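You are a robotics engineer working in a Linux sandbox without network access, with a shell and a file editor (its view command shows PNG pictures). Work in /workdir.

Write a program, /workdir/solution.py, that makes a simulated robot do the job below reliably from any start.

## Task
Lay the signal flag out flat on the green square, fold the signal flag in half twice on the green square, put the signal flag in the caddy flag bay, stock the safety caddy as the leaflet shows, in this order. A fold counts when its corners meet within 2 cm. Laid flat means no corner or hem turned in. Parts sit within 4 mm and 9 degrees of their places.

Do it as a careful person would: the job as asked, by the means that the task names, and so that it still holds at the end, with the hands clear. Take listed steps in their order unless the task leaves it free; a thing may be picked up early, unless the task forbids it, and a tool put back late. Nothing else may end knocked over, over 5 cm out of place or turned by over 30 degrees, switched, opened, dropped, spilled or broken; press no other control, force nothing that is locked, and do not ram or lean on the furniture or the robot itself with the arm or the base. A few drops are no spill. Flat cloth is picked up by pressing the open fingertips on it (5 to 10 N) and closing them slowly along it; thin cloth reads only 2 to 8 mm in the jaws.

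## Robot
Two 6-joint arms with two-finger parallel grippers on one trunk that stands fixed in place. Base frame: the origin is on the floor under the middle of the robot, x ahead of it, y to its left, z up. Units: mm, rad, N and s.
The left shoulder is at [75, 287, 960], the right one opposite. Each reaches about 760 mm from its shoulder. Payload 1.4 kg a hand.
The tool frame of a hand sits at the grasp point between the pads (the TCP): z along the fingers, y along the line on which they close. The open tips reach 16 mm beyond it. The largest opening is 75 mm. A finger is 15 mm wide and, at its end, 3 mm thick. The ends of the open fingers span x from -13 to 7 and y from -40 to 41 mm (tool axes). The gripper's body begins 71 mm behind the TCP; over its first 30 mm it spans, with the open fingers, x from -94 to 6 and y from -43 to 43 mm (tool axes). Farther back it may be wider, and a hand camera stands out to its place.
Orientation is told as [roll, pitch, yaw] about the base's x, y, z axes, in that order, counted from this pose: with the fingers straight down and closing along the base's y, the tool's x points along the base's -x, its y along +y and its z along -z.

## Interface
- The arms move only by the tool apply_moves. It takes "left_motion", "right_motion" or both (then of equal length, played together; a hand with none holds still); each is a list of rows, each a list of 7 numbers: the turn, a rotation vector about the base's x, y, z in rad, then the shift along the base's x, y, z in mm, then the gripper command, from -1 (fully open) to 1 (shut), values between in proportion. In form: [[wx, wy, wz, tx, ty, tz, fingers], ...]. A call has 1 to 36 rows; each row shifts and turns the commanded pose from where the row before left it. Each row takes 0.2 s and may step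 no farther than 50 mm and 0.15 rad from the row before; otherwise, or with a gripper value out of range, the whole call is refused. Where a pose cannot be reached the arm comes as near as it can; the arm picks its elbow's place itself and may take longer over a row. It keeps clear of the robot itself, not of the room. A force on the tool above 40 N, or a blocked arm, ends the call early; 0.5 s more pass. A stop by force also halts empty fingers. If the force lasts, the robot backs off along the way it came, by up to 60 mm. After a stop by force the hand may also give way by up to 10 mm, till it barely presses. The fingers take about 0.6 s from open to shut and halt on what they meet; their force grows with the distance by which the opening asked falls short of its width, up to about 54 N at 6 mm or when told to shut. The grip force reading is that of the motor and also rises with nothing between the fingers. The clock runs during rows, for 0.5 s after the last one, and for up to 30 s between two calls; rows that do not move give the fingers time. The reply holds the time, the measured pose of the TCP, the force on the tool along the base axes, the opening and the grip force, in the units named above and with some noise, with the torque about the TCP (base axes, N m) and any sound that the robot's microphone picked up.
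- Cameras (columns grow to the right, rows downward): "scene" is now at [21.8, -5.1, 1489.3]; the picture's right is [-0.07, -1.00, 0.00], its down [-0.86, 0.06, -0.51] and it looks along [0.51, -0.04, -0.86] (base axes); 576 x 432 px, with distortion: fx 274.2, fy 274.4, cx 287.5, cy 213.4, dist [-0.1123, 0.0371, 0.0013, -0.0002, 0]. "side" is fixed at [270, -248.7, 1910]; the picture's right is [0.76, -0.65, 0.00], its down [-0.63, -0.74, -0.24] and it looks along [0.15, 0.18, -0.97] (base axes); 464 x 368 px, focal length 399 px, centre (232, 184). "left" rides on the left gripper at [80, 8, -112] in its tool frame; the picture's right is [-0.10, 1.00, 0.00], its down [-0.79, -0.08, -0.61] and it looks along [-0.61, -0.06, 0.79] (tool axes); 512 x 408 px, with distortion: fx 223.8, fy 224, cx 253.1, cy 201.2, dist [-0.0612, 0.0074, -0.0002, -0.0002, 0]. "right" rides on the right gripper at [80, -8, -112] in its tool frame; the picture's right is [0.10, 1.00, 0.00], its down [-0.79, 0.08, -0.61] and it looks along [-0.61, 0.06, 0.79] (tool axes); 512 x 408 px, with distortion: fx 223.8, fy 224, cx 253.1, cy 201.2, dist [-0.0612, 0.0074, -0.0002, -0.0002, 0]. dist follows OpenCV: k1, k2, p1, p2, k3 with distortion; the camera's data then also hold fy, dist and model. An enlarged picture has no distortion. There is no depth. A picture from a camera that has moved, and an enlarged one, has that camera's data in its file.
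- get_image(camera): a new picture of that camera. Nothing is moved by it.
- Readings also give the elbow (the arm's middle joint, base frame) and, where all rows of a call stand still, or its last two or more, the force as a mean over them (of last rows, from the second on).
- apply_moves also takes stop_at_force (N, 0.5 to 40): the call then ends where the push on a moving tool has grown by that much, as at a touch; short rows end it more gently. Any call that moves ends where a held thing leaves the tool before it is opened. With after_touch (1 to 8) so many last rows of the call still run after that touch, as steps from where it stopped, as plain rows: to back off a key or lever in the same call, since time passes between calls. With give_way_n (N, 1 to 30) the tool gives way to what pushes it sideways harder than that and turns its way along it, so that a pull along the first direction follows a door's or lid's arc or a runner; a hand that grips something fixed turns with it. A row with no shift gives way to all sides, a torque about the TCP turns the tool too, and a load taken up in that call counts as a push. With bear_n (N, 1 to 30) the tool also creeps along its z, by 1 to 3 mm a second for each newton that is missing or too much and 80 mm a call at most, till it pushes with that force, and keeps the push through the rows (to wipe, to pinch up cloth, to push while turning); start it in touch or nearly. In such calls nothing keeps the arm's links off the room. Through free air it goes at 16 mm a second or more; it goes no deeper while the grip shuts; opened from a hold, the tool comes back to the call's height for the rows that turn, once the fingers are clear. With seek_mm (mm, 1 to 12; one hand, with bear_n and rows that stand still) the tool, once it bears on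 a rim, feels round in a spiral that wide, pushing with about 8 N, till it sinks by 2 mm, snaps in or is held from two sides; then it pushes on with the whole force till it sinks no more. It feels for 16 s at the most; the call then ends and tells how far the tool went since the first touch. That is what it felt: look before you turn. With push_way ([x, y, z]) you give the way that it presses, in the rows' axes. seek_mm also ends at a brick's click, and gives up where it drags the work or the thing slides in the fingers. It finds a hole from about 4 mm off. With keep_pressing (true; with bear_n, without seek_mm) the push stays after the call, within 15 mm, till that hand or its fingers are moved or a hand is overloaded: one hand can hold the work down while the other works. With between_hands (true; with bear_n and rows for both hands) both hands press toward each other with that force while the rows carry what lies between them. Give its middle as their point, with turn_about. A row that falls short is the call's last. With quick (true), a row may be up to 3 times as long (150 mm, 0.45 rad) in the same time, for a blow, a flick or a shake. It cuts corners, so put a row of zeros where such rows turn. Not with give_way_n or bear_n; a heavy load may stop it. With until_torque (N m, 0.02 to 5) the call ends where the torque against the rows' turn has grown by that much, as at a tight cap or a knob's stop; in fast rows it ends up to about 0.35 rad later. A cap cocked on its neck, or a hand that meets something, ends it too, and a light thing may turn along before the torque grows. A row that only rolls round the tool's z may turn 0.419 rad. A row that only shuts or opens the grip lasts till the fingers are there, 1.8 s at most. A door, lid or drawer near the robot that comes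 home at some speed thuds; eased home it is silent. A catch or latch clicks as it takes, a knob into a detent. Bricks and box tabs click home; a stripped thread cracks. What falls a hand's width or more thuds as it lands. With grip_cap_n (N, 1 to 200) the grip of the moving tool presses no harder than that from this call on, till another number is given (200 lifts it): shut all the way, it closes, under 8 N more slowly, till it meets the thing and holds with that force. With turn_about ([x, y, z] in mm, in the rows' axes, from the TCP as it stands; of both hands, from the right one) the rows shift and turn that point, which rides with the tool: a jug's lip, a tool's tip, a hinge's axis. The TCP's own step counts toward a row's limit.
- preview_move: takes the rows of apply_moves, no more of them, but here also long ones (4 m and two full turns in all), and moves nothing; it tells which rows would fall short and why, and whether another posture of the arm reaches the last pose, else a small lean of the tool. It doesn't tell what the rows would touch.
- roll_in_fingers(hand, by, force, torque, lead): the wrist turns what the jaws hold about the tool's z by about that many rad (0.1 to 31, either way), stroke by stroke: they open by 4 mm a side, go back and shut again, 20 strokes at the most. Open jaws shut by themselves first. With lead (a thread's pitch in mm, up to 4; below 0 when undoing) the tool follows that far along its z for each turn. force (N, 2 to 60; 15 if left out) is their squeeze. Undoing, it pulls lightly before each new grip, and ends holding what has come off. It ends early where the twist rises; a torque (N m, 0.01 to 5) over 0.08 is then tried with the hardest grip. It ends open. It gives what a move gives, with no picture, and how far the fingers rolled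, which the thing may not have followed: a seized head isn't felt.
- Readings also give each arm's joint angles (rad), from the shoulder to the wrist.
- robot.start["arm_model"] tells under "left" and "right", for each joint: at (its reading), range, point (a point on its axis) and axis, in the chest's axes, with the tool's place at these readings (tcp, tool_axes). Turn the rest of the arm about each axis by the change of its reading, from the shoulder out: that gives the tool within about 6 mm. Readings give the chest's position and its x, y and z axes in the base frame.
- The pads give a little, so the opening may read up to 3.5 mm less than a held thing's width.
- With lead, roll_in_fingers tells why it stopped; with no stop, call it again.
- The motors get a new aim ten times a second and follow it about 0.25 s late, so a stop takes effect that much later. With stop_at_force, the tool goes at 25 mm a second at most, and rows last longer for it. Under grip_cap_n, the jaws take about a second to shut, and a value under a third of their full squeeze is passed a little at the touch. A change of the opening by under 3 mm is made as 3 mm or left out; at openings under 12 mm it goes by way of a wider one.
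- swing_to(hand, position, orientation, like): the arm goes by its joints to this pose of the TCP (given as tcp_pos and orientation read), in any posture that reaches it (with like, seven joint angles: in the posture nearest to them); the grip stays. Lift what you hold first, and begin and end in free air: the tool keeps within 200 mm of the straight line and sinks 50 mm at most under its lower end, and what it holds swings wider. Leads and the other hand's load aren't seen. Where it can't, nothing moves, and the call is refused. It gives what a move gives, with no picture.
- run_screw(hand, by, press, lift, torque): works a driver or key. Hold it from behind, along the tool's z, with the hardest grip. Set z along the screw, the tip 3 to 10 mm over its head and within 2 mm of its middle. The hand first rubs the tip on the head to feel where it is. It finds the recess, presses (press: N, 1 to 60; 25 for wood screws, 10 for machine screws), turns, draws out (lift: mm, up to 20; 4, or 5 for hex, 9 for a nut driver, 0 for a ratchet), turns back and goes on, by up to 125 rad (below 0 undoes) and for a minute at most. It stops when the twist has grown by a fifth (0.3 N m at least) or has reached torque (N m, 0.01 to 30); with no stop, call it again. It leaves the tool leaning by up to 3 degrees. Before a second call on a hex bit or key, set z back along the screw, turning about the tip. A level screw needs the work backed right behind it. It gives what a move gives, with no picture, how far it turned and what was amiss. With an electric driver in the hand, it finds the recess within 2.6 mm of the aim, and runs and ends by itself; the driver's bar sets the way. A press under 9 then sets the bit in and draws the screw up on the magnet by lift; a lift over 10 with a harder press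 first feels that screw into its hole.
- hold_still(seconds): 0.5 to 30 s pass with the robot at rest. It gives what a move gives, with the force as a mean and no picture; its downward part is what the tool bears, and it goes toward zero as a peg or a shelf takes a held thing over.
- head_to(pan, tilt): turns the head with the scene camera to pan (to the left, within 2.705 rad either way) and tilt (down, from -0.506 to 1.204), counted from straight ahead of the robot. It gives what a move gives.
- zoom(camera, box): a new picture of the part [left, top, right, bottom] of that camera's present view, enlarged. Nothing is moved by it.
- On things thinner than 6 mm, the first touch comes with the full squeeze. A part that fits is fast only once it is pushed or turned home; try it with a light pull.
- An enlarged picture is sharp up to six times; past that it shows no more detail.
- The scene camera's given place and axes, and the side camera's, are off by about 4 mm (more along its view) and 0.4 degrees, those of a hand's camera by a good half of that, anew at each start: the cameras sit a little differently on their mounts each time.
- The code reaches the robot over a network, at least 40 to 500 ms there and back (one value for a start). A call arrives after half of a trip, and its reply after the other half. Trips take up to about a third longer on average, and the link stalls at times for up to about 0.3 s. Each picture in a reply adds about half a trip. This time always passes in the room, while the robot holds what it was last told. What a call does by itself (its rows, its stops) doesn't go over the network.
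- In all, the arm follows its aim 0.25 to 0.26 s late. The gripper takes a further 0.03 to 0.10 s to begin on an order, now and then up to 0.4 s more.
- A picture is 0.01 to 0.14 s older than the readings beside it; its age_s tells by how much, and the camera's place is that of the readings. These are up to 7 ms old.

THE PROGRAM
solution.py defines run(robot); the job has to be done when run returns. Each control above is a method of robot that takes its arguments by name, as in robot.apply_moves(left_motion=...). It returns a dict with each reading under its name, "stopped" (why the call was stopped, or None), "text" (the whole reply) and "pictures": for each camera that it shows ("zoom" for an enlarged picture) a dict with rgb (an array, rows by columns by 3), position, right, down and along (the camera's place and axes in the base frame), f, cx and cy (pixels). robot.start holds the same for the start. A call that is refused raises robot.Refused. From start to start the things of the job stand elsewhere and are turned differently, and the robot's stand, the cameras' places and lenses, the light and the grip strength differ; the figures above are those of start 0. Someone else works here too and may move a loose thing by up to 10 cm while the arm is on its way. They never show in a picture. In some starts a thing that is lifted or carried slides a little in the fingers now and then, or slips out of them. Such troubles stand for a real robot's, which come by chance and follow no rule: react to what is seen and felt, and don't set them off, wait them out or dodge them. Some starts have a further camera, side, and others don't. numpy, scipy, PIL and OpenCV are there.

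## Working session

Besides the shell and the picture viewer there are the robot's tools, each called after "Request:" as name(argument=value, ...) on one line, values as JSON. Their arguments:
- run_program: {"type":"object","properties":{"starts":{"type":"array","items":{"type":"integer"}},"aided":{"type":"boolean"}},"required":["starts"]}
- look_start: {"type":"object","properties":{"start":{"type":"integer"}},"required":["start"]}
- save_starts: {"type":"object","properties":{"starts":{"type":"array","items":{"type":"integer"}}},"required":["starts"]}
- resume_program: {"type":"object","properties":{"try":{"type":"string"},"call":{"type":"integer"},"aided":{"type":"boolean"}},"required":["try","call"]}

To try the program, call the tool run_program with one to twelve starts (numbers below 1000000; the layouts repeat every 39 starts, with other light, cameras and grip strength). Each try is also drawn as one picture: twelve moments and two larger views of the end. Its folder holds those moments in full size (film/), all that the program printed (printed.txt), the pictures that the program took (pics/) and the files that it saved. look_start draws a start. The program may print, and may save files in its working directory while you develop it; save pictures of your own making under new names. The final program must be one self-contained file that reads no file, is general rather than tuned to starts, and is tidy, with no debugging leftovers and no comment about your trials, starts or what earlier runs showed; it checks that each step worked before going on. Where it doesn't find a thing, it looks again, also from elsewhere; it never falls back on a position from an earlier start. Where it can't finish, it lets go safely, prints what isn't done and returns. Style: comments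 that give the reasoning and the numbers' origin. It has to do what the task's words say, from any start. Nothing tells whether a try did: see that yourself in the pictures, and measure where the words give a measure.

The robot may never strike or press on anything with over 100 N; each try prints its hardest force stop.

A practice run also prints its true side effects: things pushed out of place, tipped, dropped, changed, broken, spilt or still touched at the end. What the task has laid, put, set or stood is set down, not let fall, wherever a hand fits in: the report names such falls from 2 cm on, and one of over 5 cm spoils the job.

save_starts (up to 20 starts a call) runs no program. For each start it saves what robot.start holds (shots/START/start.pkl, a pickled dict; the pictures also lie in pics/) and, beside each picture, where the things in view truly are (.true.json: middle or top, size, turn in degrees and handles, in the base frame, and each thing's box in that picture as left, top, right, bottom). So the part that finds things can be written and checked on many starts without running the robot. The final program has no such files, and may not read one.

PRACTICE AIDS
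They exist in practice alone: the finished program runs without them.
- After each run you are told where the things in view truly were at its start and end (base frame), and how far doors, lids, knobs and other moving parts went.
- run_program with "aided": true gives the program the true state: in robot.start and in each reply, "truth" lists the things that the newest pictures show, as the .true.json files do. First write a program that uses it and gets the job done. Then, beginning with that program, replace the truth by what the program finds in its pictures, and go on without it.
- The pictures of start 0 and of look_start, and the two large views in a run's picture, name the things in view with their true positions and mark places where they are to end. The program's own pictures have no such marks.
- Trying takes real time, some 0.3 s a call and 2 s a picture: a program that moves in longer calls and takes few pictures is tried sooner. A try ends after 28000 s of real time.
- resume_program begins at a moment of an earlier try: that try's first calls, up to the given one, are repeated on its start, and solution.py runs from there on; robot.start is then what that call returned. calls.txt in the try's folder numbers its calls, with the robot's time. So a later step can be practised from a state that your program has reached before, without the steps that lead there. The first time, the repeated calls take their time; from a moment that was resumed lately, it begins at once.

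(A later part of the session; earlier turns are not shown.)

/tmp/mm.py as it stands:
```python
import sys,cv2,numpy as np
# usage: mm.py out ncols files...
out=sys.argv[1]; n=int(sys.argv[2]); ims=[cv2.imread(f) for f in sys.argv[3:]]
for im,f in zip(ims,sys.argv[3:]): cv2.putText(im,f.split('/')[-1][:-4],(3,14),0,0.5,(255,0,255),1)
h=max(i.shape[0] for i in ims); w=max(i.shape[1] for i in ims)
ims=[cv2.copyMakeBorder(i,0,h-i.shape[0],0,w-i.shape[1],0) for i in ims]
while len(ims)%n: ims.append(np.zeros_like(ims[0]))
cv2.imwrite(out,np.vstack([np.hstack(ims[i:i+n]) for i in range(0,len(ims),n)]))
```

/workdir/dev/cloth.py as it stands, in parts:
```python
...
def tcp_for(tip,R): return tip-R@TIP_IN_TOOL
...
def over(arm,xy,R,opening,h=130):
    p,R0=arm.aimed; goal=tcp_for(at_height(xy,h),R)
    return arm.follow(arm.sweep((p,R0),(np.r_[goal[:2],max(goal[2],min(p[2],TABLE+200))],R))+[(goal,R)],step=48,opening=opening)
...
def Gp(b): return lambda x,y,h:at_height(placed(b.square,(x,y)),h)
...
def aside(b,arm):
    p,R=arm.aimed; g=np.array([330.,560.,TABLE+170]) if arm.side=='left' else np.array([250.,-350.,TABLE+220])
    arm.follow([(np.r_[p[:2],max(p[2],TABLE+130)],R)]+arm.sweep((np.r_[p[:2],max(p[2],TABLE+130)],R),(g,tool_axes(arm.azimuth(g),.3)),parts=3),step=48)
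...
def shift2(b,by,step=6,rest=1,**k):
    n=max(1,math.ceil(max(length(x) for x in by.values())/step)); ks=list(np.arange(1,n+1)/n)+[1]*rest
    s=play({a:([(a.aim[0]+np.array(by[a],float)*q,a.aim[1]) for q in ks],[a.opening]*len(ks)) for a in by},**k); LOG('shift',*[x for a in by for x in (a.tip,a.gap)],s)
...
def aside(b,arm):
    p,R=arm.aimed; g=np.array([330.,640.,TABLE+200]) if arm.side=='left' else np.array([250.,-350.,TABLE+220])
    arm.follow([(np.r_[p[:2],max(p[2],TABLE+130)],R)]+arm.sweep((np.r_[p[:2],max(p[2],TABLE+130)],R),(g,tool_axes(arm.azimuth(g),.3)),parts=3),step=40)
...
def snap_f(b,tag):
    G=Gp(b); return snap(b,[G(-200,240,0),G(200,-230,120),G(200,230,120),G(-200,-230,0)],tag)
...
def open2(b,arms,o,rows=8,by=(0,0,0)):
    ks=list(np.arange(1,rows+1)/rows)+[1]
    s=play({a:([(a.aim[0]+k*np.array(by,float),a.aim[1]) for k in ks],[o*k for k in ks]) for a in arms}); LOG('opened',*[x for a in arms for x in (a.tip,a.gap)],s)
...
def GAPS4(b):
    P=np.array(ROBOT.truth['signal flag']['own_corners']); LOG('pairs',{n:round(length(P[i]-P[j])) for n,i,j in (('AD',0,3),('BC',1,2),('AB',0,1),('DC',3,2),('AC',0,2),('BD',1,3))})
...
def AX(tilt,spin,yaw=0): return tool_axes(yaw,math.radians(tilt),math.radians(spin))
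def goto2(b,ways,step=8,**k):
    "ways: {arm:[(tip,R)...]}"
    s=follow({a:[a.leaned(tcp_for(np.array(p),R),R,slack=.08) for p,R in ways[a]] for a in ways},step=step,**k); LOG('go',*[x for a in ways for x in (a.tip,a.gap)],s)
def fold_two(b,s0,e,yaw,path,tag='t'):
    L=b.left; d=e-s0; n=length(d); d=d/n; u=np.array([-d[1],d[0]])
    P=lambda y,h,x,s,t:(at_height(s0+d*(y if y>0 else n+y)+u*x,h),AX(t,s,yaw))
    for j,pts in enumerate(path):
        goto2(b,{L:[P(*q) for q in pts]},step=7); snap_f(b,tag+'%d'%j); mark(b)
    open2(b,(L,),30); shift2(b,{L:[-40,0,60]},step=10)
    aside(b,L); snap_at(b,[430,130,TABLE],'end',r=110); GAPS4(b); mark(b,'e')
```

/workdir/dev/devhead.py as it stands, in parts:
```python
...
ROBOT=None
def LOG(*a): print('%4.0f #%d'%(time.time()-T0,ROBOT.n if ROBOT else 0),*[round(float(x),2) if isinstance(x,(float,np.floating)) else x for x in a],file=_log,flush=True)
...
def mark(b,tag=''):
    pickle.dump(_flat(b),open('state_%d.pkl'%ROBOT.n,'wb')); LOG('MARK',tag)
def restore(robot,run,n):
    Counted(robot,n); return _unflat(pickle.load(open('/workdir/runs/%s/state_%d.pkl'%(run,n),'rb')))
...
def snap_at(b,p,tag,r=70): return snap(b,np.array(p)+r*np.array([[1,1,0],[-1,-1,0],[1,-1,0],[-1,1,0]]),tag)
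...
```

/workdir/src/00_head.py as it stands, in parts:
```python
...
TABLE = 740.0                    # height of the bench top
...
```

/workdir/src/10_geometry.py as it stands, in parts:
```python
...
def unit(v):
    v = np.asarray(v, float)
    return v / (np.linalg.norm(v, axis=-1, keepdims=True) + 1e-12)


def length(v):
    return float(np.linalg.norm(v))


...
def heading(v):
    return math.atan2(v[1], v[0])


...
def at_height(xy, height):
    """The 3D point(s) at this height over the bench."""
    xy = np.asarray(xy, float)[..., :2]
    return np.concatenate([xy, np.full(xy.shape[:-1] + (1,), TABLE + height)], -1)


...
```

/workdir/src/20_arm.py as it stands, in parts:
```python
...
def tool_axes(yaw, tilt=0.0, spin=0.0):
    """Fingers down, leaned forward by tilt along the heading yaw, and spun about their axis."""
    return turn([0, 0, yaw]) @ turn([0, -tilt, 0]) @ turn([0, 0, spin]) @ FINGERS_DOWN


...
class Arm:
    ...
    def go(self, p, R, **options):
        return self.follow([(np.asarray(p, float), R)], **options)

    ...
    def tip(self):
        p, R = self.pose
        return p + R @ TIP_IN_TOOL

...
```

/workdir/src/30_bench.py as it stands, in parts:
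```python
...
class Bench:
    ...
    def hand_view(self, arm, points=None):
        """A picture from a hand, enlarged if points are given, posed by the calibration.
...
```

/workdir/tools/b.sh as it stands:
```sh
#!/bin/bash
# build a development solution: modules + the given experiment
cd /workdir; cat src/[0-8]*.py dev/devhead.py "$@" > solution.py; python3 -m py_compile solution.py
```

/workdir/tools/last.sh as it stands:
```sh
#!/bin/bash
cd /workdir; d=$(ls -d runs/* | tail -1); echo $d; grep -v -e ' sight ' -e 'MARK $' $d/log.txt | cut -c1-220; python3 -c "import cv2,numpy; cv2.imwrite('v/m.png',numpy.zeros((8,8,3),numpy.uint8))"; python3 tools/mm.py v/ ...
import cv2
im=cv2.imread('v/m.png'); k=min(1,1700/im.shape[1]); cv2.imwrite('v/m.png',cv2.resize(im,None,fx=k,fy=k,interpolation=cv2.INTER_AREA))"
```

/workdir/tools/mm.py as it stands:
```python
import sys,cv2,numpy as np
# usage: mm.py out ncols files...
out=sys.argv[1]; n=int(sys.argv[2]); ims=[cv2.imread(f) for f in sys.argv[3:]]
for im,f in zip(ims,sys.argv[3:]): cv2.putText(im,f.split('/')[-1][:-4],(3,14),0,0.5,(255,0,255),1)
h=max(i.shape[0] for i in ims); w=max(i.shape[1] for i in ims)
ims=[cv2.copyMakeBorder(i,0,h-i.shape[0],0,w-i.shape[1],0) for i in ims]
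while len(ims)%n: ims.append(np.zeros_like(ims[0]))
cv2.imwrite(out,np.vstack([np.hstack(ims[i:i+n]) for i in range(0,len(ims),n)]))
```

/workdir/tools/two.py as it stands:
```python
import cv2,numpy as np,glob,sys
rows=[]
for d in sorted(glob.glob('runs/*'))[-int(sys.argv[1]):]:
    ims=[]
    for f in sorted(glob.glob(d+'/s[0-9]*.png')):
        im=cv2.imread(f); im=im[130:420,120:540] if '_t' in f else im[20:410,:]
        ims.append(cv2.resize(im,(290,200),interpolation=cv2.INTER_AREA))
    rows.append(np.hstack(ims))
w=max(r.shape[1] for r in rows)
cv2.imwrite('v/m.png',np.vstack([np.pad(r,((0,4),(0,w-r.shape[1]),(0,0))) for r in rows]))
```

View /workdir/v/m.png

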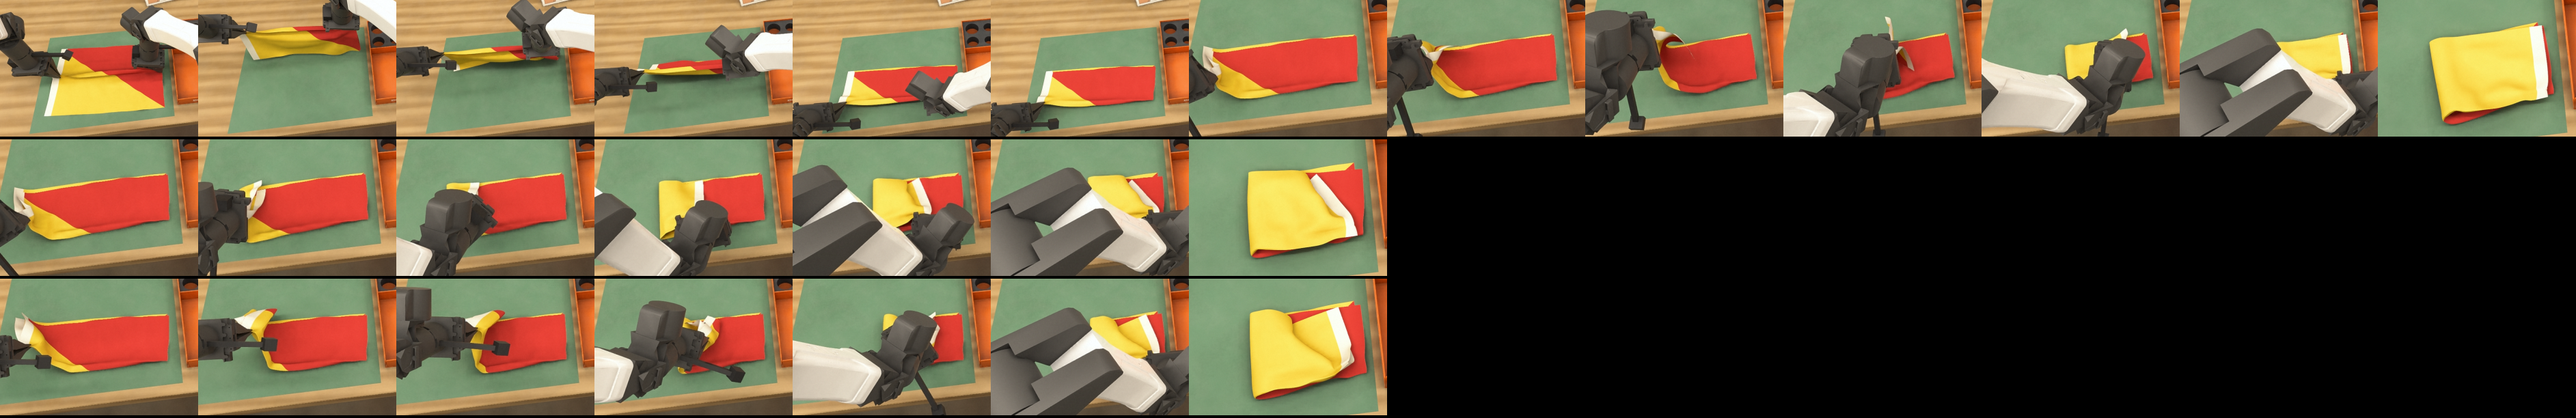

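```bash
cd /workdir; grep -v -e sight -e MARK runs/088_start0/log.txt | cut -c1-200
cat > dev/e77.py <<'E'
def run(robot):
    b=restore(robot,'086_start0',289); L,R=b.left,b.right; G=Gp(b)
    s0=L.tip[:2]; e=np.array([364.7,36.6]); v=unit(e-s0); yaw=heading(np.array([-v[1],v[0]]))
    fold_two(b,s0,e,yaw,([(15,40,5,90,40),(50,95,18,90,35),(110,145,30,90,35)],[(170,165,35,90,38)],[(-110,145,38,80,42)],[(-60,120,38,45,45)],[(-25,92,32,0,45)],[(-3,62,22,-50,45)],[(-.1,35,8,-80,45),(0,18,0,-90,45)]))
E
tools/b.sh dev/cloth.py dev/e77.py
```

```text
  16 #290 go [394.18 328.1  813.37] 1.8 None
  17 #291 snap t0 [[507,383,778],[495,16,740],[490,13,741],[511,363,793]] 831.0 0.43
  29 #292 go [403.61 267.62 847.9 ] 1.8 None
  30 #293 snap t1 [[461,316,780],[496,17,740],[491,13,741],[512,277,781]] 864.0 0.35
  40 #294 go [397.32 208.35 855.28] 1.8 None
  42 #295 snap t2 [[461,253,771],[499,18,740],[494,14,741],[489,196,770]] 872.0 0.29
  54 #296 go [385.11 145.87 825.85] 1.8 None
  56 #297 snap t3 [[468,204,775],[499,19,740],[494,13,741],[491,150,765]] 846.0 0.27
  70 #298 go [373.71  96.57 800.85] 1.8 None
  71 #299 snap t4 [[497,78,760],[500,19,740],[493,12,741],[487,79,760]] 825.0 0.25
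 105 #300 go [364.55  34.41 760.67] 1.8 None
 107 #301 snap t5 [[492,47,751],[504,18,740],[495,7,741],[484,56,745]] 789.0 0.24
 120 #302 opened [365.19  33.99 761.06] 30.2 None
 129 #303 shift [323.28  32.41 818.45] 30.2 None
 134 #305 snap end [[490,45,750],[504,18,740],[495,7,741],[485,56,744]] 788.0 0.25
 134 #305 pairs {'AD': 13, 'BC': 14, 'AB': 32, 'DC': 50, 'AC': 39, 'BD': 43}
```

Request:
resume_program(try="086_start0", call=289, aided=true)

```text
start 0: the program ran to its end; ended at 654 s after 18 calls; force stops 0; side effects: none; picture: runs/089_start0/film.png
truly, at the start (base frame, mm): signal flag middle [485.0, 176.0, 743.0], its own corners [[326.0, 320.0, 740.0], [334.0, 25.0, 740.0], [550.0, 239.0, 741.0], [629.0, 351.0, 740.0]], 74% lying open; green square top [485.0, 215.0, 740.0], turned -90.0 degrees; caddy flag bay top [437.0, -135.0, 744.0], turned -90.0 degrees; signal horn middle [485.0, -342.0, 804.0], turned 43.0 degrees; flashlight middle [572.0, -547.0, 797.0], turned 57.0 degrees; spare plug tube middle [487.0, -420.0, 790.0], turned -137.0 degrees; shear pin tube middle [365.0, -455.0, 775.0], turned -53.0 degrees; large bung middle [425.0, -474.0, 782.0], turned 18.0 degrees; medium bung middle [553.0, -440.0, 776.0], turned -125.0 degrees; small bung middle [420.0, -359.0, 770.0], turned -109.0 degrees; patch tub middle [360.0, -324.0, 778.0], turned -177.0 degrees; safety caddy middle [500.0, -135.0, 760.0], turned -90.0 degrees
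truly, at the end (base frame, mm): signal flag middle [420.0, 97.0, 747.0], its own corners [[477.0, -7.0, 771.0], [496.0, 19.0, 740.0], [490.0, 14.0, 741.0], [454.0, -8.0, 762.0]], 25% lying open; green square top [485.0, 215.0, 740.0], turned -90.0 degrees; caddy flag bay top [437.0, -135.0, 744.0], turned -90.0 degrees; signal horn middle [485.0, -342.0, 804.0], turned 43.0 degrees; flashlight middle [572.0, -547.0, 797.0], turned 57.0 degrees; spare plug tube middle [487.0, -420.0, 790.0], turned -137.0 degrees; shear pin tube middle [365.0, -455.0, 775.0], turned -53.0 degrees; large bung middle [425.0, -474.0, 782.0], turned 18.0 degrees; medium bung middle [553.0, -440.0, 776.0], turned -125.0 degrees; small bung middle [420.0, -359.0, 770.0], turned -109.0 degrees; patch tub middle [360.0, -324.0, 778.0], turned -177.0 degrees; safety caddy middle [500.0, -135.0, 760.0], turned -90.0 degrees
```

```bash
cd /workdir; tools/last.sh 4
```

```text
runs/089_start0
  31 #290 go [404.42 267.95 888.91] 1.8 None
  33 #291 snap t0 [[407,264,774],[496,19,740],[491,15,741],[425,307,809]] 908.0 0.32
  48 #292 go [404.11 207.68 906.35] 1.8 None
  50 #293 snap t1 [[414,212,790],[496,19,740],[492,15,741],[447,247,823]] 923.0 0.25
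  64 #294 go [402.76 145.56 886.3 ] 1.8 None
  66 #295 snap t2 [[418,188,777],[496,19,740],[491,15,741],[462,188,804]] 904.0 0.22
  84 #296 go [401.95  96.34 861.21] 1.8 None
  87 #297 snap t3 [[421,170,773],[496,19,740],[490,14,741],[494,99,773]] 884.0 0.22
 107 #298 go [397.49  58.33 836.39] 1.8 None
 109 #299 snap t4 [[418,131,763],[496,19,740],[491,14,741],[473,-7,754]] 860.0 0.22
 126 #300 go [385.26  37.78 804.4 ] 1.8 None
 128 #301 snap t5 [[403,106,764],[496,19,740],[491,14,741],[465,-11,748]] 823.0 0.24
 142 #302 go [363.31  36.69 760.69] 1.8 None
 144 #303 snap t6 [[431,98,789],[496,19,740],[490,14,741],[449,1,781]] 796.0 0.23
 154 #304 opened [364.31  36.08 761.23] 30.2 None
 164 #305 shift [324.14  31.77 817.17] 30.2 None
 172 #307 snap end [[477,-7,771],[496,19,740],[490,14,741],[454,-8,762]] 777.0 0.25
 172 #307 pairs {'AD': 25, 'BC': 8, 'AB': 45, 'DC': 47, 'AC': 39, 'BD': 55}
 172 #307 MARK e
```

View /workdir/v/m.png

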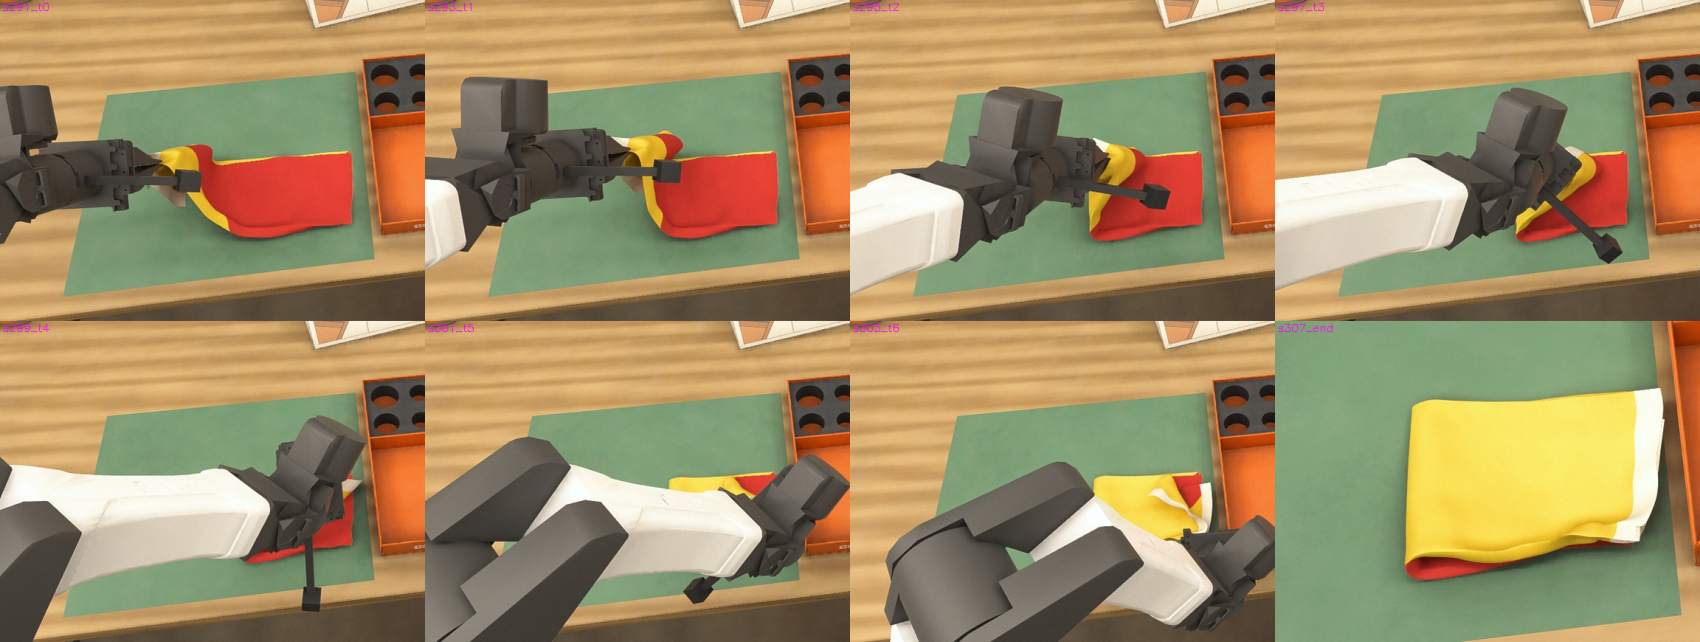

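```bash
cd /workdir; cat >> dev/cloth.py <<'E'
def fold_try(robot,path,step=11,ck=('086_start0',289),e=(364.7,36.6)):
    b=restore(robot,*ck); L=b.left; s0=L.tip[:2]; e=np.array(e); d=unit(e-s0); n=length(e-s0); u=np.array([-d[1],d[0]]); yaw=heading(u)
    P=lambda y,h,x,s,t,w=0:(at_height(s0+d*(y if y>60.5 or (y>0 and s>0 and first) else n+y)+u*x,h),AX(t,s,yaw+math.radians(w)))
    for j,pts in enumerate(path):
        first=j==0; goto2(b,{L:[P(*q) for q in pts]},step=step); snap_f(b,'t%d'%j); mark(b)
    open2(b,(L,),30,rows=4); shift2(b,{L:[-40,0,60]},step=15)
    aside(b,L); snap_at(b,[430,130,TABLE],'end',r=110); GAPS4(b); mark(b,'e')
E
cat > dev/e78.py <<'E'
def run(robot): fold_try(robot,([(15,35,5,90,40),(50,70,18,90,35),(110,105,30,90,35),(170,115,30,95,36),(-110,95,22,100,38)],[(-60,72,14,95,40)],[(-25,55,8,60,45)],[(-5,45,4,0,48)],[(0,30,0,-60,46),(0,18,0,-90,45)]))
E
cat > dev/e79.py <<'E'
def run(robot): fold_try(robot,([(15,35,5,90,40),(50,70,18,90,35),(110,105,30,90,35),(170,115,30,85,38),(-110,85,20,70,42),(-60,60,10,25,48)],[(-25,50,5,-35,52),(0,45,0,-80,55)],[(30,40,0,-100,55,-10)],[(15,30,0,-100,50,-15)],[(0,18,0,-90,45,-15)]))
E
tools/b.sh dev/cloth.py dev/e78.py
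```

```text
(no output)
```

Request:
resume_program(try="086_start0", call=289, aided=true)

```text
start 0: the program ran to its end; ended at 645 s after 14 calls; force stops 0; side effects: none; picture: runs/090_start0/film.png
truly, at the start (base frame, mm): signal flag middle [485.0, 176.0, 743.0], its own corners [[326.0, 320.0, 740.0], [334.0, 25.0, 740.0], [550.0, 239.0, 741.0], [629.0, 351.0, 740.0]], 74% lying open; green square top [485.0, 215.0, 740.0], turned -90.0 degrees; caddy flag bay top [437.0, -135.0, 744.0], turned -90.0 degrees; signal horn middle [485.0, -342.0, 804.0], turned 43.0 degrees; flashlight middle [572.0, -547.0, 797.0], turned 57.0 degrees; spare plug tube middle [487.0, -420.0, 790.0], turned -137.0 degrees; shear pin tube middle [365.0, -455.0, 775.0], turned -53.0 degrees; large bung middle [425.0, -474.0, 782.0], turned 18.0 degrees; medium bung middle [553.0, -440.0, 776.0], turned -125.0 degrees; small bung middle [420.0, -359.0, 770.0], turned -109.0 degrees; patch tub middle [360.0, -324.0, 778.0], turned -177.0 degrees; safety caddy middle [500.0, -135.0, 760.0], turned -90.0 degrees
truly, at the end (base frame, mm): signal flag middle [419.0, 99.0, 752.0], its own corners [[486.0, 62.0, 766.0], [499.0, 17.0, 740.0], [489.0, 8.0, 741.0], [479.0, 57.0, 753.0]], 22% lying open; green square top [485.0, 215.0, 740.0], turned -90.0 degrees; caddy flag bay top [437.0, -135.0, 744.0], turned -90.0 degrees; signal horn middle [485.0, -342.0, 804.0], turned 43.0 degrees; flashlight middle [572.0, -547.0, 797.0], turned 57.0 degrees; spare plug tube middle [487.0, -420.0, 790.0], turned -137.0 degrees; shear pin tube middle [365.0, -455.0, 775.0], turned -53.0 degrees; large bung middle [425.0, -474.0, 782.0], turned 18.0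 degrees; medium bung middle [553.0, -440.0, 776.0], turned -125.0 degrees; small bung middle [420.0, -359.0, 770.0], turned -109.0 degrees; patch tub middle [360.0, -324.0, 778.0], turned -177.0 degrees; safety caddy middle [500.0, -135.0, 760.0], turned -90.0 degrees
```

```bash
cd /workdir; tools/last.sh 4; tools/b.sh dev/cloth.py dev/e79.py
```

```text
runs/090_start0
  33 #290 go [388.08 145.06 837.44] 1.8 None
  35 #291 snap t0 [[483,180,761],[497,17,740],[492,12,741],[494,161,765]] 856.0 0.25
  45 #292 STOPPED out of reach
  45 #292 go [388.24 143.76 834.41] 1.8 out of reach
  47 #293 snap t1 [[483,178,761],[497,17,740],[492,12,741],[494,162,765]] 854.0 0.25
  68 #294 go [372.98  61.51 794.8 ] 1.8 None
  70 #295 snap t2 [[495,79,758],[498,17,740],[491,10,741],[489,74,746]] 817.0 0.22
  94 #296 go [371.76  37.64 787.61] 1.8 None
  96 #297 snap t3 [[490,70,758],[499,16,740],[490,8,741],[484,66,743]] 813.0 0.22
 127 #298 go [365.56  35.84 758.46] 1.8 None
 129 #299 snap t4 [[483,67,775],[499,17,740],[488,8,741],[476,60,764]] 788.0 0.22
 138 #300 opened [366.79  35.26 759.21] 29.6 None
 145 #301 shift [326.1   31.1  816.36] 29.6 None
 152 #303 snap end [[486,62,766],[499,17,740],[489,8,741],[479,57,753]] 787.0 0.22
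 152 #303 pairs {'AD': 16, 'BC': 13, 'AB': 54, 'DC': 51, 'AC': 60, 'BD': 47}
 152 #303 MARK e
```

Request:
resume_program(try="086_start0", call=289, aided=true)

```text
start 0: the program ran to its end; ended at 644 s after 15 calls; force stops 0; side effects: none; picture: runs/091_start0/film.png
truly, at the start (base frame, mm): signal flag middle [485.0, 176.0, 743.0], its own corners [[326.0, 320.0, 740.0], [334.0, 25.0, 740.0], [550.0, 239.0, 741.0], [629.0, 351.0, 740.0]], 74% lying open; green square top [485.0, 215.0, 740.0], turned -90.0 degrees; caddy flag bay top [437.0, -135.0, 744.0], turned -90.0 degrees; signal horn middle [485.0, -342.0, 804.0], turned 43.0 degrees; flashlight middle [572.0, -547.0, 797.0], turned 57.0 degrees; spare plug tube middle [487.0, -420.0, 790.0], turned -137.0 degrees; shear pin tube middle [365.0, -455.0, 775.0], turned -53.0 degrees; large bung middle [425.0, -474.0, 782.0], turned 18.0 degrees; medium bung middle [553.0, -440.0, 776.0], turned -125.0 degrees; small bung middle [420.0, -359.0, 770.0], turned -109.0 degrees; patch tub middle [360.0, -324.0, 778.0], turned -177.0 degrees; safety caddy middle [500.0, -135.0, 760.0], turned -90.0 degrees
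truly, at the end (base frame, mm): signal flag middle [415.0, 96.0, 753.0], its own corners [[470.0, 27.0, 769.0], [500.0, 16.0, 740.0], [490.0, 6.0, 741.0], [467.0, 47.0, 753.0]], 23% lying open; green square top [485.0, 215.0, 740.0], turned -90.0 degrees; caddy flag bay top [437.0, -135.0, 744.0], turned -90.0 degrees; signal horn middle [485.0, -342.0, 804.0], turned 43.0 degrees; flashlight middle [572.0, -547.0, 797.0], turned 57.0 degrees; spare plug tube middle [487.0, -420.0, 790.0], turned -137.0 degrees; shear pin tube middle [365.0, -455.0, 775.0], turned -53.0 degrees; large bung middle [425.0, -474.0, 782.0], turned 18.0 degrees; medium bung middle [553.0, -440.0, 776.0], turned -125.0 degrees; small bung middle [420.0, -359.0, 770.0], turned -109.0 degrees; patch tub middle [360.0, -324.0, 778.0], turned -177.0 degrees; safety caddy middle [500.0, -135.0, 760.0], turned -90.0 degrees
```

```bash
cd /workdir; tools/last.sh 4; python3 tools/two.py 2
```

```text
runs/091_start0
  59 #291 go [375.24  95.98 802.4 ] 1.8 None
  61 #292 snap t0 [[450,162,785],[496,17,740],[490,11,741],[486,103,760]] 826.0 0.24
  91 #293 go [362.81  35.7  786.58] 1.8 None
  93 #294 snap t1 [[482,54,782],[499,16,740],[490,7,741],[474,64,758]] 799.0 0.23
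 106 #295 go [363.64   8.93 783.9 ] 1.8 None
 108 #296 snap t2 [[476,22,751],[499,15,740],[490,5,741],[470,46,742]] 803.0 0.22
 115 #297 go [363.56  25.29 772.39] 1.8 None
 118 #298 snap t3 [[474,25,757],[499,16,740],[490,6,741],[469,47,745]] 796.0 0.22
 128 #299 go [366.29  36.29 763.32] 1.8 None
 131 #300 snap t4 [[468,28,770],[500,16,740],[490,6,741],[467,48,756]] 794.0 0.22
 142 #301 opened [365.68  36.75 762.49] 29.6 None
 152 #302 shift [324.66  30.75 820.17] 29.6 None
 173 #304 snap end [[470,27,769],[500,16,740],[490,6,741],[467,47,753]] 790.0 0.23
 173 #304 pairs {'AD': 26, 'BC': 14, 'AB': 43, 'DC': 49, 'AC': 40, 'BD': 47}
 173 #304 MARK e
```

View /workdir/v/m.png

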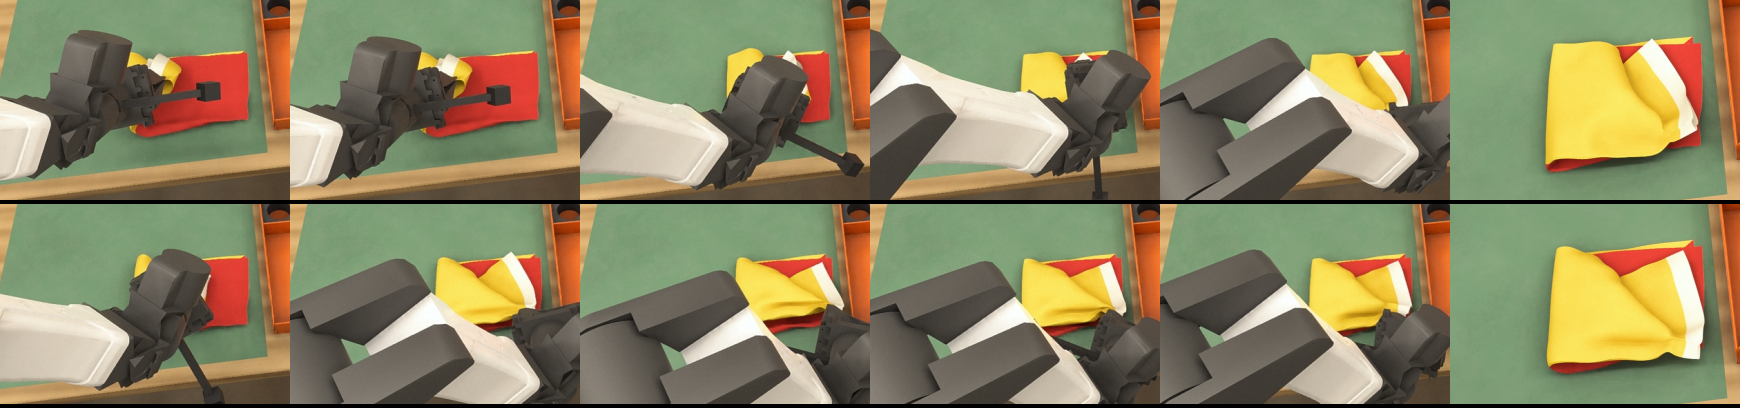

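```bash
cd /workdir; for f in 66 67 68 69 70 71 72; do echo "--- e$f"; cut -c1-260 dev/e$f.py; done; for r in 078 079 080 081 082 083 084; do echo == $r; grep -e closed -e gap -e pairs -e ' AD ' runs/${r}_start0/log.txt | cut -c1-160; done
```

```text
--- e66
def run(robot):
    b=restore(robot,'075_start0',260); L,R=b.left,b.right; G=Gp(b); snap_f(b,'start')
    A,B,C,D,u,v=flag_axes(b); o=62
    pl=(A+D)/2+22*v; pr=(B+C)/2-22*v
    ax={L:tool_axes(-math.pi/2+heading(u)),R:way_axes(R,[pr],heading(u))}
    down2(b,{L:(pl,ax[L]),R:(pr,ax[R])},o,8)
    for o1 in (42,19):
        close2(b,(L,R),L.opening,o1,rows=5,force=8); snap_hand(b,L,'l'); snap_hand(b,R,'r'); LOG(roll_of(L,u),roll_of(R,u))
    play({a:([a.aim],[0]) for a in (L,R)}); LOG(L.gap,R.gap)
    snap_hand(b,L,'l'); snap_hand(b,R,'r')
    shift2(b,{a:[0,0,22] for a in (L,R)},step=4)
    for a in (L,R): a.resume_from_reading()
    snap_f(b,'up'); mark(b,'up')
    if min(L.gap,R.gap)<.5: return
    s0={L:pl,R:pr}
    P=lambda a,k,h:at_height(s0[a]+u*k,h)
    for j,pts in enumerate(([(0,80)],[(20,140)],[(0,125),(-30,95)],[(-70,55)],[(-110,20),(-125,8)])):
        carry2(b,{a:[P(a,k,h) for k,h in pts] for a in (L,R)},ax); snap_f(b,'c%d'%j); mark(b)
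    snap_hand(b,L,'l'); snap_hand(b,R,'r')
    open2(b,(L,R),40); shift2(b,{a:[0,0,70] for a in (L,R)},step=10)
    aside(b,L); aside(b,R); snap_f(b,'end'); GAPS(b); mark(b,'e')
--- e67
def run(robot):
    b=restore(robot,'078_start0',295); L,R=b.left,b.right; G=Gp(b); snap_f(b,'start')
    A,B,C,D=corners(b); v=unit(B+C-A-D); u=np.array([-v[1],v[0]]); o=62
    pl=(A+B+C+D)/4-62*u
    ax={L:tool_axes(heading(u))}
    down2(b,{L:(pl,ax[L])},o,8)
    for o1 in (42,19):
        close2(b,(L,),L.opening,o1,rows=5,force=8); snap_hand(b,L,'l'); LOG(roll_of(L,v))
    L.play([L.aim],[0]); LOG(L.gap)
    snap_hand(b,L,'l')
    shift2(b,{L:[0,0,22]},step=4); L.resume_from_reading()
    snap_f(b,'up'); mark(b,'up')
    if L.gap<.5: return
    P=lambda k,h:at_height(pl+v*k,h)
    for j,pts in enumerate(([(0,90)],[(-20,180)],[(0,160),(40,120)],[(90,70)],[(140,25),(160,10)])):
        carry2(b,{L:[P(k,h) for k,h in pts]},ax); snap_f(b,'c%d'%j); mark(b)
    snap_hand(b,L,'l')
    open2(b,(L,),40); shift2(b,{L:[0,0,70]},step=10)
    aside(b,L); snap_f(b,'end'); GAPS4(b); mark(b,'e')
--- e68
def run(robot):
    b=restore(robot,'078_start0',295); L,R=b.left,b.right; G=Gp(b); snap_f(b,'start')
    A,B,C,D=corners(b); v=unit(B+C-A-D); u=np.array([-v[1],v[0]]); o=75
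    pl=(A+B+C+D)/4-22*u
    ax={L:tool_axes(heading(u))}
    down2(b,{L:(pl,ax[L])},o,10)
    for o1 in (55,35,19):
        close2(b,(L,),L.opening,o1,rows=5,force=10); snap_tips(b,L,'l'); TT(L)
    L.play([L.aim],[0]); LOG(L.gap)
    snap_tips(b,L,'l'); TT(L)
    shift2(b,{L:[0,0,22]},step=4); L.resume_from_reading()
    for k in range(3):
        snap_tips(b,L,'u'); TT(L); shift2(b,{L:[0,0,25]},step=5)
    snap_f(b,'up'); mark(b,'up')
--- e69
def run(robot):
    b=restore(robot,'080_start0',317); L,R=b.left,b.right; G=Gp(b)
    p=np.array([440,205,TABLE+20.])
    Rr=tool_axes(math.radians(100),math.radians(25)); over(R,np.array([500,20.]),Rr,75,h=150); R.go(tcp_for(np.array([500,40,TABLE+70.]),Rr),Rr,step=20,rest=2)
    v,_=b.hand_view(R,[p+[80,0,70],p-[80,0,20]]); cv2.imwrite('s%03d_r.png'%ROBOT.n,v.rgb[:,:,::-1]); aside(b,R)
    L.shift([-150,0,0],step=6); snap_at(b,p,'peeled',r=110); snap_hand(b,L,'l')
    v,_=b.hand_view(L); cv2.imwrite('s%03d_l.png'%ROBOT.n,v.rgb[:,:,::-1])
--- e70
def run(robot):
    b=restore(robot,'078_start0',295); L,R=b.left,b.right; G=Gp(b); snap_f(b,'start')
    A,B,C,D=corners(b); v=unit(B+C-A-D); u=np.array([-v[1],v[0]])
    for e,out,ins in (((B+C)/2-55*u,v,22),((A+D)/2-55*u,-v,22)):
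        edge_pinch(b,L,e,out,ins); mark(b)
        if out is v:
            shift2(b,{L:np.r_[out*10,-38]},step=5); open2(b,(L,),40); shift2(b,{L:[0,0,70]},step=10); snap_f(b,'back')
--- e71
def run(robot):
    b=restore(robot,'078_start0',288); L,R=b.left,b.right; G=Gp(b); snap_f(b,'start')
    s0=L.tip[:2]; e=R.tip[:2]; R0=L.aimed[1]
    open2(b,(R,),40); shift2(b,{R:[0,0,70]},step=10); aside(b,R)
    P=lambda k,h:at_height(s0+(e-s0)*k,h)
    for j,pts in enumerate(([(.05,30),(.15,60)],[(.3,95)],[(.45,115)],[(.6,110)],[(.8,65)],[(1,16)])):
        carry2(b,{L:[P(k,h) for k,h in pts]},{L:R0},step=7); snap_f(b,'c%d'%j); mark(b)
    open2(b,(L,),40); shift2(b,{L:[0,0,70]},step=10)
    aside(b,L); snap_f(b,'end'); GAPS4(b); mark(b,'e')
--- e72
def run(robot):
    b=restore(robot,'078_start0',288); L,R=b.left,b.right; G=Gp(b); snap_f(b,'start')
    s0=L.tip[:2]; e=R.tip[:2]; R0=L.aimed[1]
    open2(b,(R,),40); shift2(b,{R:[0,0,70]},step=10); aside(b,R)
    P=lambda k,h,x:at_height(s0+(e-s0)*k+[x,0],h)
    for j,pts in enumerate(([(.05,35,5,5),(.15,75,25,25)],[(.3,120,50,55)],[(.45,145,60,85)],[(.6,135,55,115)],[(.8,80,30,145)],[(1,20,0,160)])):
        s=L.follow([L.leaned(tcp_for(P(k,h,x),Q),Q,slack=.05) for k,h,x,a in pts for Q in [turn([0,0,math.radians(a)])@R0]],step=7); LOG(L.tip,s); snap_f(b,'c%d'%j); mark(b)
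    snap_hand(b,L,'l')
    open2(b,(L,),40); shift2(b,{L:[0,0,70]},step=10)
    aside(b,L); snap_f(b,'end'); snap_at(b,[390,120,TABLE],'end',r=110); GAPS4(b); mark(b,'e')
== 078
  20 #268 closed [467.93 374.69 734.35] 40.8 [455.15  39.2  739.23] 40.6 None
  31 #271 closed [468.28 375.05 734.31] 17.4 [455.24  40.45 739.13] 17.6 None
 139 #295 AD [ 1. -3.  1.] 3 BC [-11.   3.   0.] 11
== 079
 157 #302 closed [381.96 205.25 736.51] 41.0 None
 170 #304 closed [381.76 204.91 736.41] 17.3 None
 321 #324 pairs {'AD': 76, 'BC': 104, 'AB': 137, 'DC': 81, 'AC': 151, 'BD': 115}
== 080
  23 #302 closed [421.73 203.77 736.  ] 54.1 None
  34 #304 closed [421.52 203.89 735.89] 34.4 None
  46 #306 closed [421.28 203.88 735.93] 17.8 None
== 081
== 082
  30 #303 closed [382.62  31.18 738.01] 16.2 None
  37 #305 gap 1.4
 123 #319 closed [397.21 382.32 735.71] 15.4 None
 132 #321 gap 0.0
== 083
 255 #308 pairs {'AD': 32, 'BC': 8, 'AB': 45, 'DC': 69, 'AC': 52, 'BD': 62}
== 084
 144 #310 pairs {'AD': 15, 'BC': 12, 'AB': 186, 'DC': 184, 'AC': 196, 'BD': 174}
```

```bash
cd /workdir; cat >> dev/cloth.py <<'E'
def watch(b,xy=(500,-200),h=90,yaw=100,tilt=32):
    R=b.right; Rr=tool_axes(math.radians(yaw),math.radians(tilt)); over(R,np.array(xy,float),Rr,75,h=h+90); R.go(tcp_for(at_height(xy,h),Rr),Rr,step=40)
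def snap_r(b,tag,pts=([340,100,TABLE],[560,40,TABLE-10],[450,200,TABLE+190],[340,20,TABLE])):
    v,_=b.hand_view(b.right,np.array(pts,float)); cv2.imwrite('s%03d_%s.png'%(ROBOT.n,tag),v.rgb[::-1,::-1,::-1]); t=ROBOT.truth.get('signal flag')
    LOG('snap',tag,str(t['own_corners']).replace('.0','').replace(' ',''),t['top_z'],t['lies_open'])
def fold_try(robot,path,step=11,ck=('086_start0',289),e=(364.7,36.6),side=True):
    b=restore(robot,*ck); L=b.left; s0=L.tip[:2]; e=np.array(e); d=unit(e-s0); n=length(e-s0); u=np.array([-d[1],d[0]]); yaw=heading(u)
    P=lambda y,h,x,s,t,w=0:(at_height(s0+d*(y if y>60.5 or (y>0 and s>0 and first) else n+y)+u*x,h),AX(t,s,yaw+math.radians(w)))
    if side: watch(b)
    for j,pts in enumerate(path):
        first=j==0; goto2(b,{L:[P(*q) for q in pts]},step=step); (snap_r if side else snap_f)(b,'t%d'%j); mark(b)
    open2(b,(L,),30,rows=4); shift2(b,{L:[-40,0,60]},step=15)
    aside(b,L); snap_at(b,[430,130,TABLE],'end',r=110); GAPS4(b); mark(b,'e')
E
cat > dev/e80.py <<'E'
def run(robot): fold_try(robot,([(12,28,0,65,45),(45,50,0,30,47),(90,55,0,-10,48)],[(140,60,10,-50,48)],[(-140,90,30,-70,45)],[(-60,100,45,-80,45)],[(15,85,45,-90,45)],[(15,55,28,-90,45)],[(0,18,0,-90,45)]))
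E
tools/b.sh dev/cloth.py dev/e80.py
```

```text
(no output)
```

Request:
resume_program(try="086_start0", call=289, aided=true)

```text
start 0: the program ran to its end; ended at 651 s after 20 calls; force stops 0; side effects: none; picture: runs/092_start0/film.png
truly, at the start (base frame, mm): signal flag middle [485.0, 176.0, 743.0], its own corners [[326.0, 320.0, 740.0], [334.0, 25.0, 740.0], [550.0, 239.0, 741.0], [629.0, 351.0, 740.0]], 74% lying open; green square top [485.0, 215.0, 740.0], turned -90.0 degrees; caddy flag bay top [437.0, -135.0, 744.0], turned -90.0 degrees; signal horn middle [485.0, -342.0, 804.0], turned 43.0 degrees; flashlight middle [572.0, -547.0, 797.0], turned 57.0 degrees; spare plug tube middle [487.0, -420.0, 790.0], turned -137.0 degrees; shear pin tube middle [365.0, -455.0, 775.0], turned -53.0 degrees; large bung middle [425.0, -474.0, 782.0], turned 18.0 degrees; medium bung middle [553.0, -440.0, 776.0], turned -125.0 degrees; small bung middle [420.0, -359.0, 770.0], turned -109.0 degrees; patch tub middle [360.0, -324.0, 778.0], turned -177.0 degrees; safety caddy middle [500.0, -135.0, 760.0], turned -90.0 degrees
truly, at the end (base frame, mm): signal flag middle [426.0, 101.0, 749.0], its own corners [[490.0, 2.0, 746.0], [499.0, 17.0, 740.0], [489.0, 6.0, 740.0], [473.0, 61.0, 755.0]], 24% lying open; green square top [485.0, 215.0, 740.0], turned -90.0 degrees; caddy flag bay top [437.0, -135.0, 744.0], turned -90.0 degrees; signal horn middle [485.0, -342.0, 804.0], turned 43.0 degrees; flashlight middle [572.0, -547.0, 797.0], turned 57.0 degrees; spare plug tube middle [487.0, -420.0, 790.0], turned -137.0 degrees; shear pin tube middle [365.0, -455.0, 775.0], turned -53.0 degrees; large bung middle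 [425.0, -474.0, 782.0], turned 18.0 degrees; medium bung middle [553.0, -440.0, 776.0], turned -125.0 degrees; small bung middle [420.0, -359.0, 770.0], turned -109.0 degrees; patch tub middle [360.0, -324.0, 778.0], turned -177.0 degrees; safety caddy middle [500.0, -135.0, 760.0], turned -90.0 degrees; caddy leaflet middle [916.0, -123.0, 873.0], turned -78.0 degrees
```

```bash
cd /workdir; tools/last.sh 4
```

```text
runs/092_start0
  56 #292 go [372.09 287.16 797.19] 1.8 None
  59 #293 snap t0 [[503,266,773],[499,19,740],[493,14,741],[483,262,745]] 824.0 0.39
  72 #294 go [382.09 235.87 803.74] 1.8 None
  74 #295 snap t1 [[507,226,761],[499,19,740],[494,14,741],[489,230,741]] 826.0 0.36
  86 #296 go [401.75 172.37 836.09] 1.8 None
  88 #297 snap t2 [[494,140,752],[500,19,740],[493,14,741],[482,165,742]] 852.0 0.31
 102 #298 go [412.94  92.   845.28] 1.8 None
 104 #299 snap t3 [[492,68,749],[499,18,740],[491,10,741],[484,107,747]] 860.0 0.25
 117 #300 go [411.39  17.46 829.84] 1.8 None
 118 #301 snap t4 [[490,0,742],[499,17,740],[489,6,740],[476,61,741]] 842.0 0.22
 126 #302 go [391.45  20.67 798.96] 1.8 None
 128 #303 snap t5 [[492,-2,746],[499,17,740],[489,6,741],[475,60,741]] 812.0 0.23
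 137 #304 go [364.71  36.69 761.72] 1.8 None
 139 #305 snap t6 [[491,1,744],[499,17,740],[489,6,740],[474,61,752]] 784.0 0.24
 151 #306 opened [364.75  36.05 762.12] 30.6 None
 158 #307 shift [324.12  32.15 820.19] 30.6 None
 162 #309 snap end [[490,2,746],[499,17,740],[489,6,740],[473,61,755]] 783.0 0.24
 162 #309 pairs {'AD': 62, 'BC': 15, 'AB': 18, 'DC': 59, 'AC': 7, 'BD': 53}
 162 #309 MARK e
```

View /workdir/v/m.png

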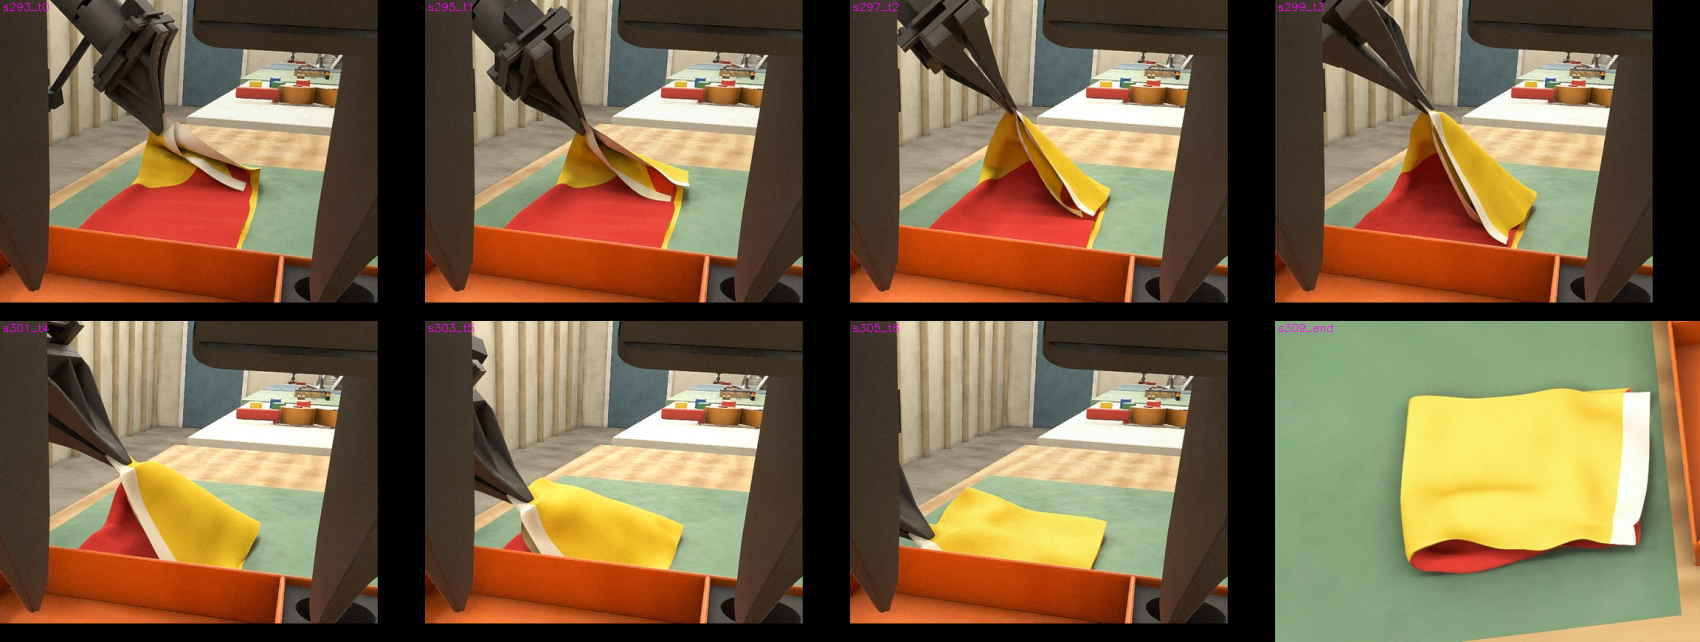

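```bash
cd /workdir; cat > dev/e81.py <<'E'
def run(robot): fold_try(robot,([(12,28,0,65,45),(45,50,0,30,47),(90,58,0,-10,50)],[(140,85,15,-45,55)],[(-140,115,30,-68,62)],[(-60,120,42,-75,62)],[(0,100,45,-85,58)],[(5,65,30,-90,50)],[(0,18,0,-90,45)]))
E
tools/b.sh dev/cloth.py dev/e81.py
```

```text
(no output)
```

Request:
resume_program(try="086_start0", call=289, aided=true)

```text
start 0: the program ran to its end; ended at 650 s after 20 calls; force stops 0; side effects: none; picture: runs/093_start0/film.png
truly, at the start (base frame, mm): signal flag middle [485.0, 176.0, 743.0], its own corners [[326.0, 320.0, 740.0], [334.0, 25.0, 740.0], [550.0, 239.0, 741.0], [629.0, 351.0, 740.0]], 74% lying open; green square top [485.0, 215.0, 740.0], turned -90.0 degrees; caddy flag bay top [437.0, -135.0, 744.0], turned -90.0 degrees; signal horn middle [485.0, -342.0, 804.0], turned 43.0 degrees; flashlight middle [572.0, -547.0, 797.0], turned 57.0 degrees; spare plug tube middle [487.0, -420.0, 790.0], turned -137.0 degrees; shear pin tube middle [365.0, -455.0, 775.0], turned -53.0 degrees; large bung middle [425.0, -474.0, 782.0], turned 18.0 degrees; medium bung middle [553.0, -440.0, 776.0], turned -125.0 degrees; small bung middle [420.0, -359.0, 770.0], turned -109.0 degrees; patch tub middle [360.0, -324.0, 778.0], turned -177.0 degrees; safety caddy middle [500.0, -135.0, 760.0], turned -90.0 degrees
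truly, at the end (base frame, mm): signal flag middle [426.0, 101.0, 750.0], its own corners [[438.0, 22.0, 741.0], [501.0, 19.0, 740.0], [493.0, 11.0, 741.0], [395.0, 58.0, 743.0]], 23% lying open; green square top [485.0, 215.0, 740.0], turned -90.0 degrees; caddy flag bay top [437.0, -135.0, 744.0], turned -90.0 degrees; signal horn middle [485.0, -342.0, 804.0], turned 43.0 degrees; flashlight middle [572.0, -547.0, 797.0], turned 57.0 degrees; spare plug tube middle [487.0, -420.0, 790.0], turned -137.0 degrees; shear pin tube middle [365.0, -455.0, 775.0], turned -53.0 degrees; large bung middle [425.0, -474.0, 782.0], turned 18.0 degrees; medium bung middle [553.0, -440.0, 776.0], turned -125.0 degrees; small bung middle [420.0, -359.0, 770.0], turned -109.0 degrees; patch tub middle [360.0, -324.0, 778.0], turned -177.0 degrees; safety caddy middle [500.0, -135.0, 760.0], turned -90.0 degrees; caddy leaflet middle [916.0, -123.0, 873.0], turned -78.0 degrees
```

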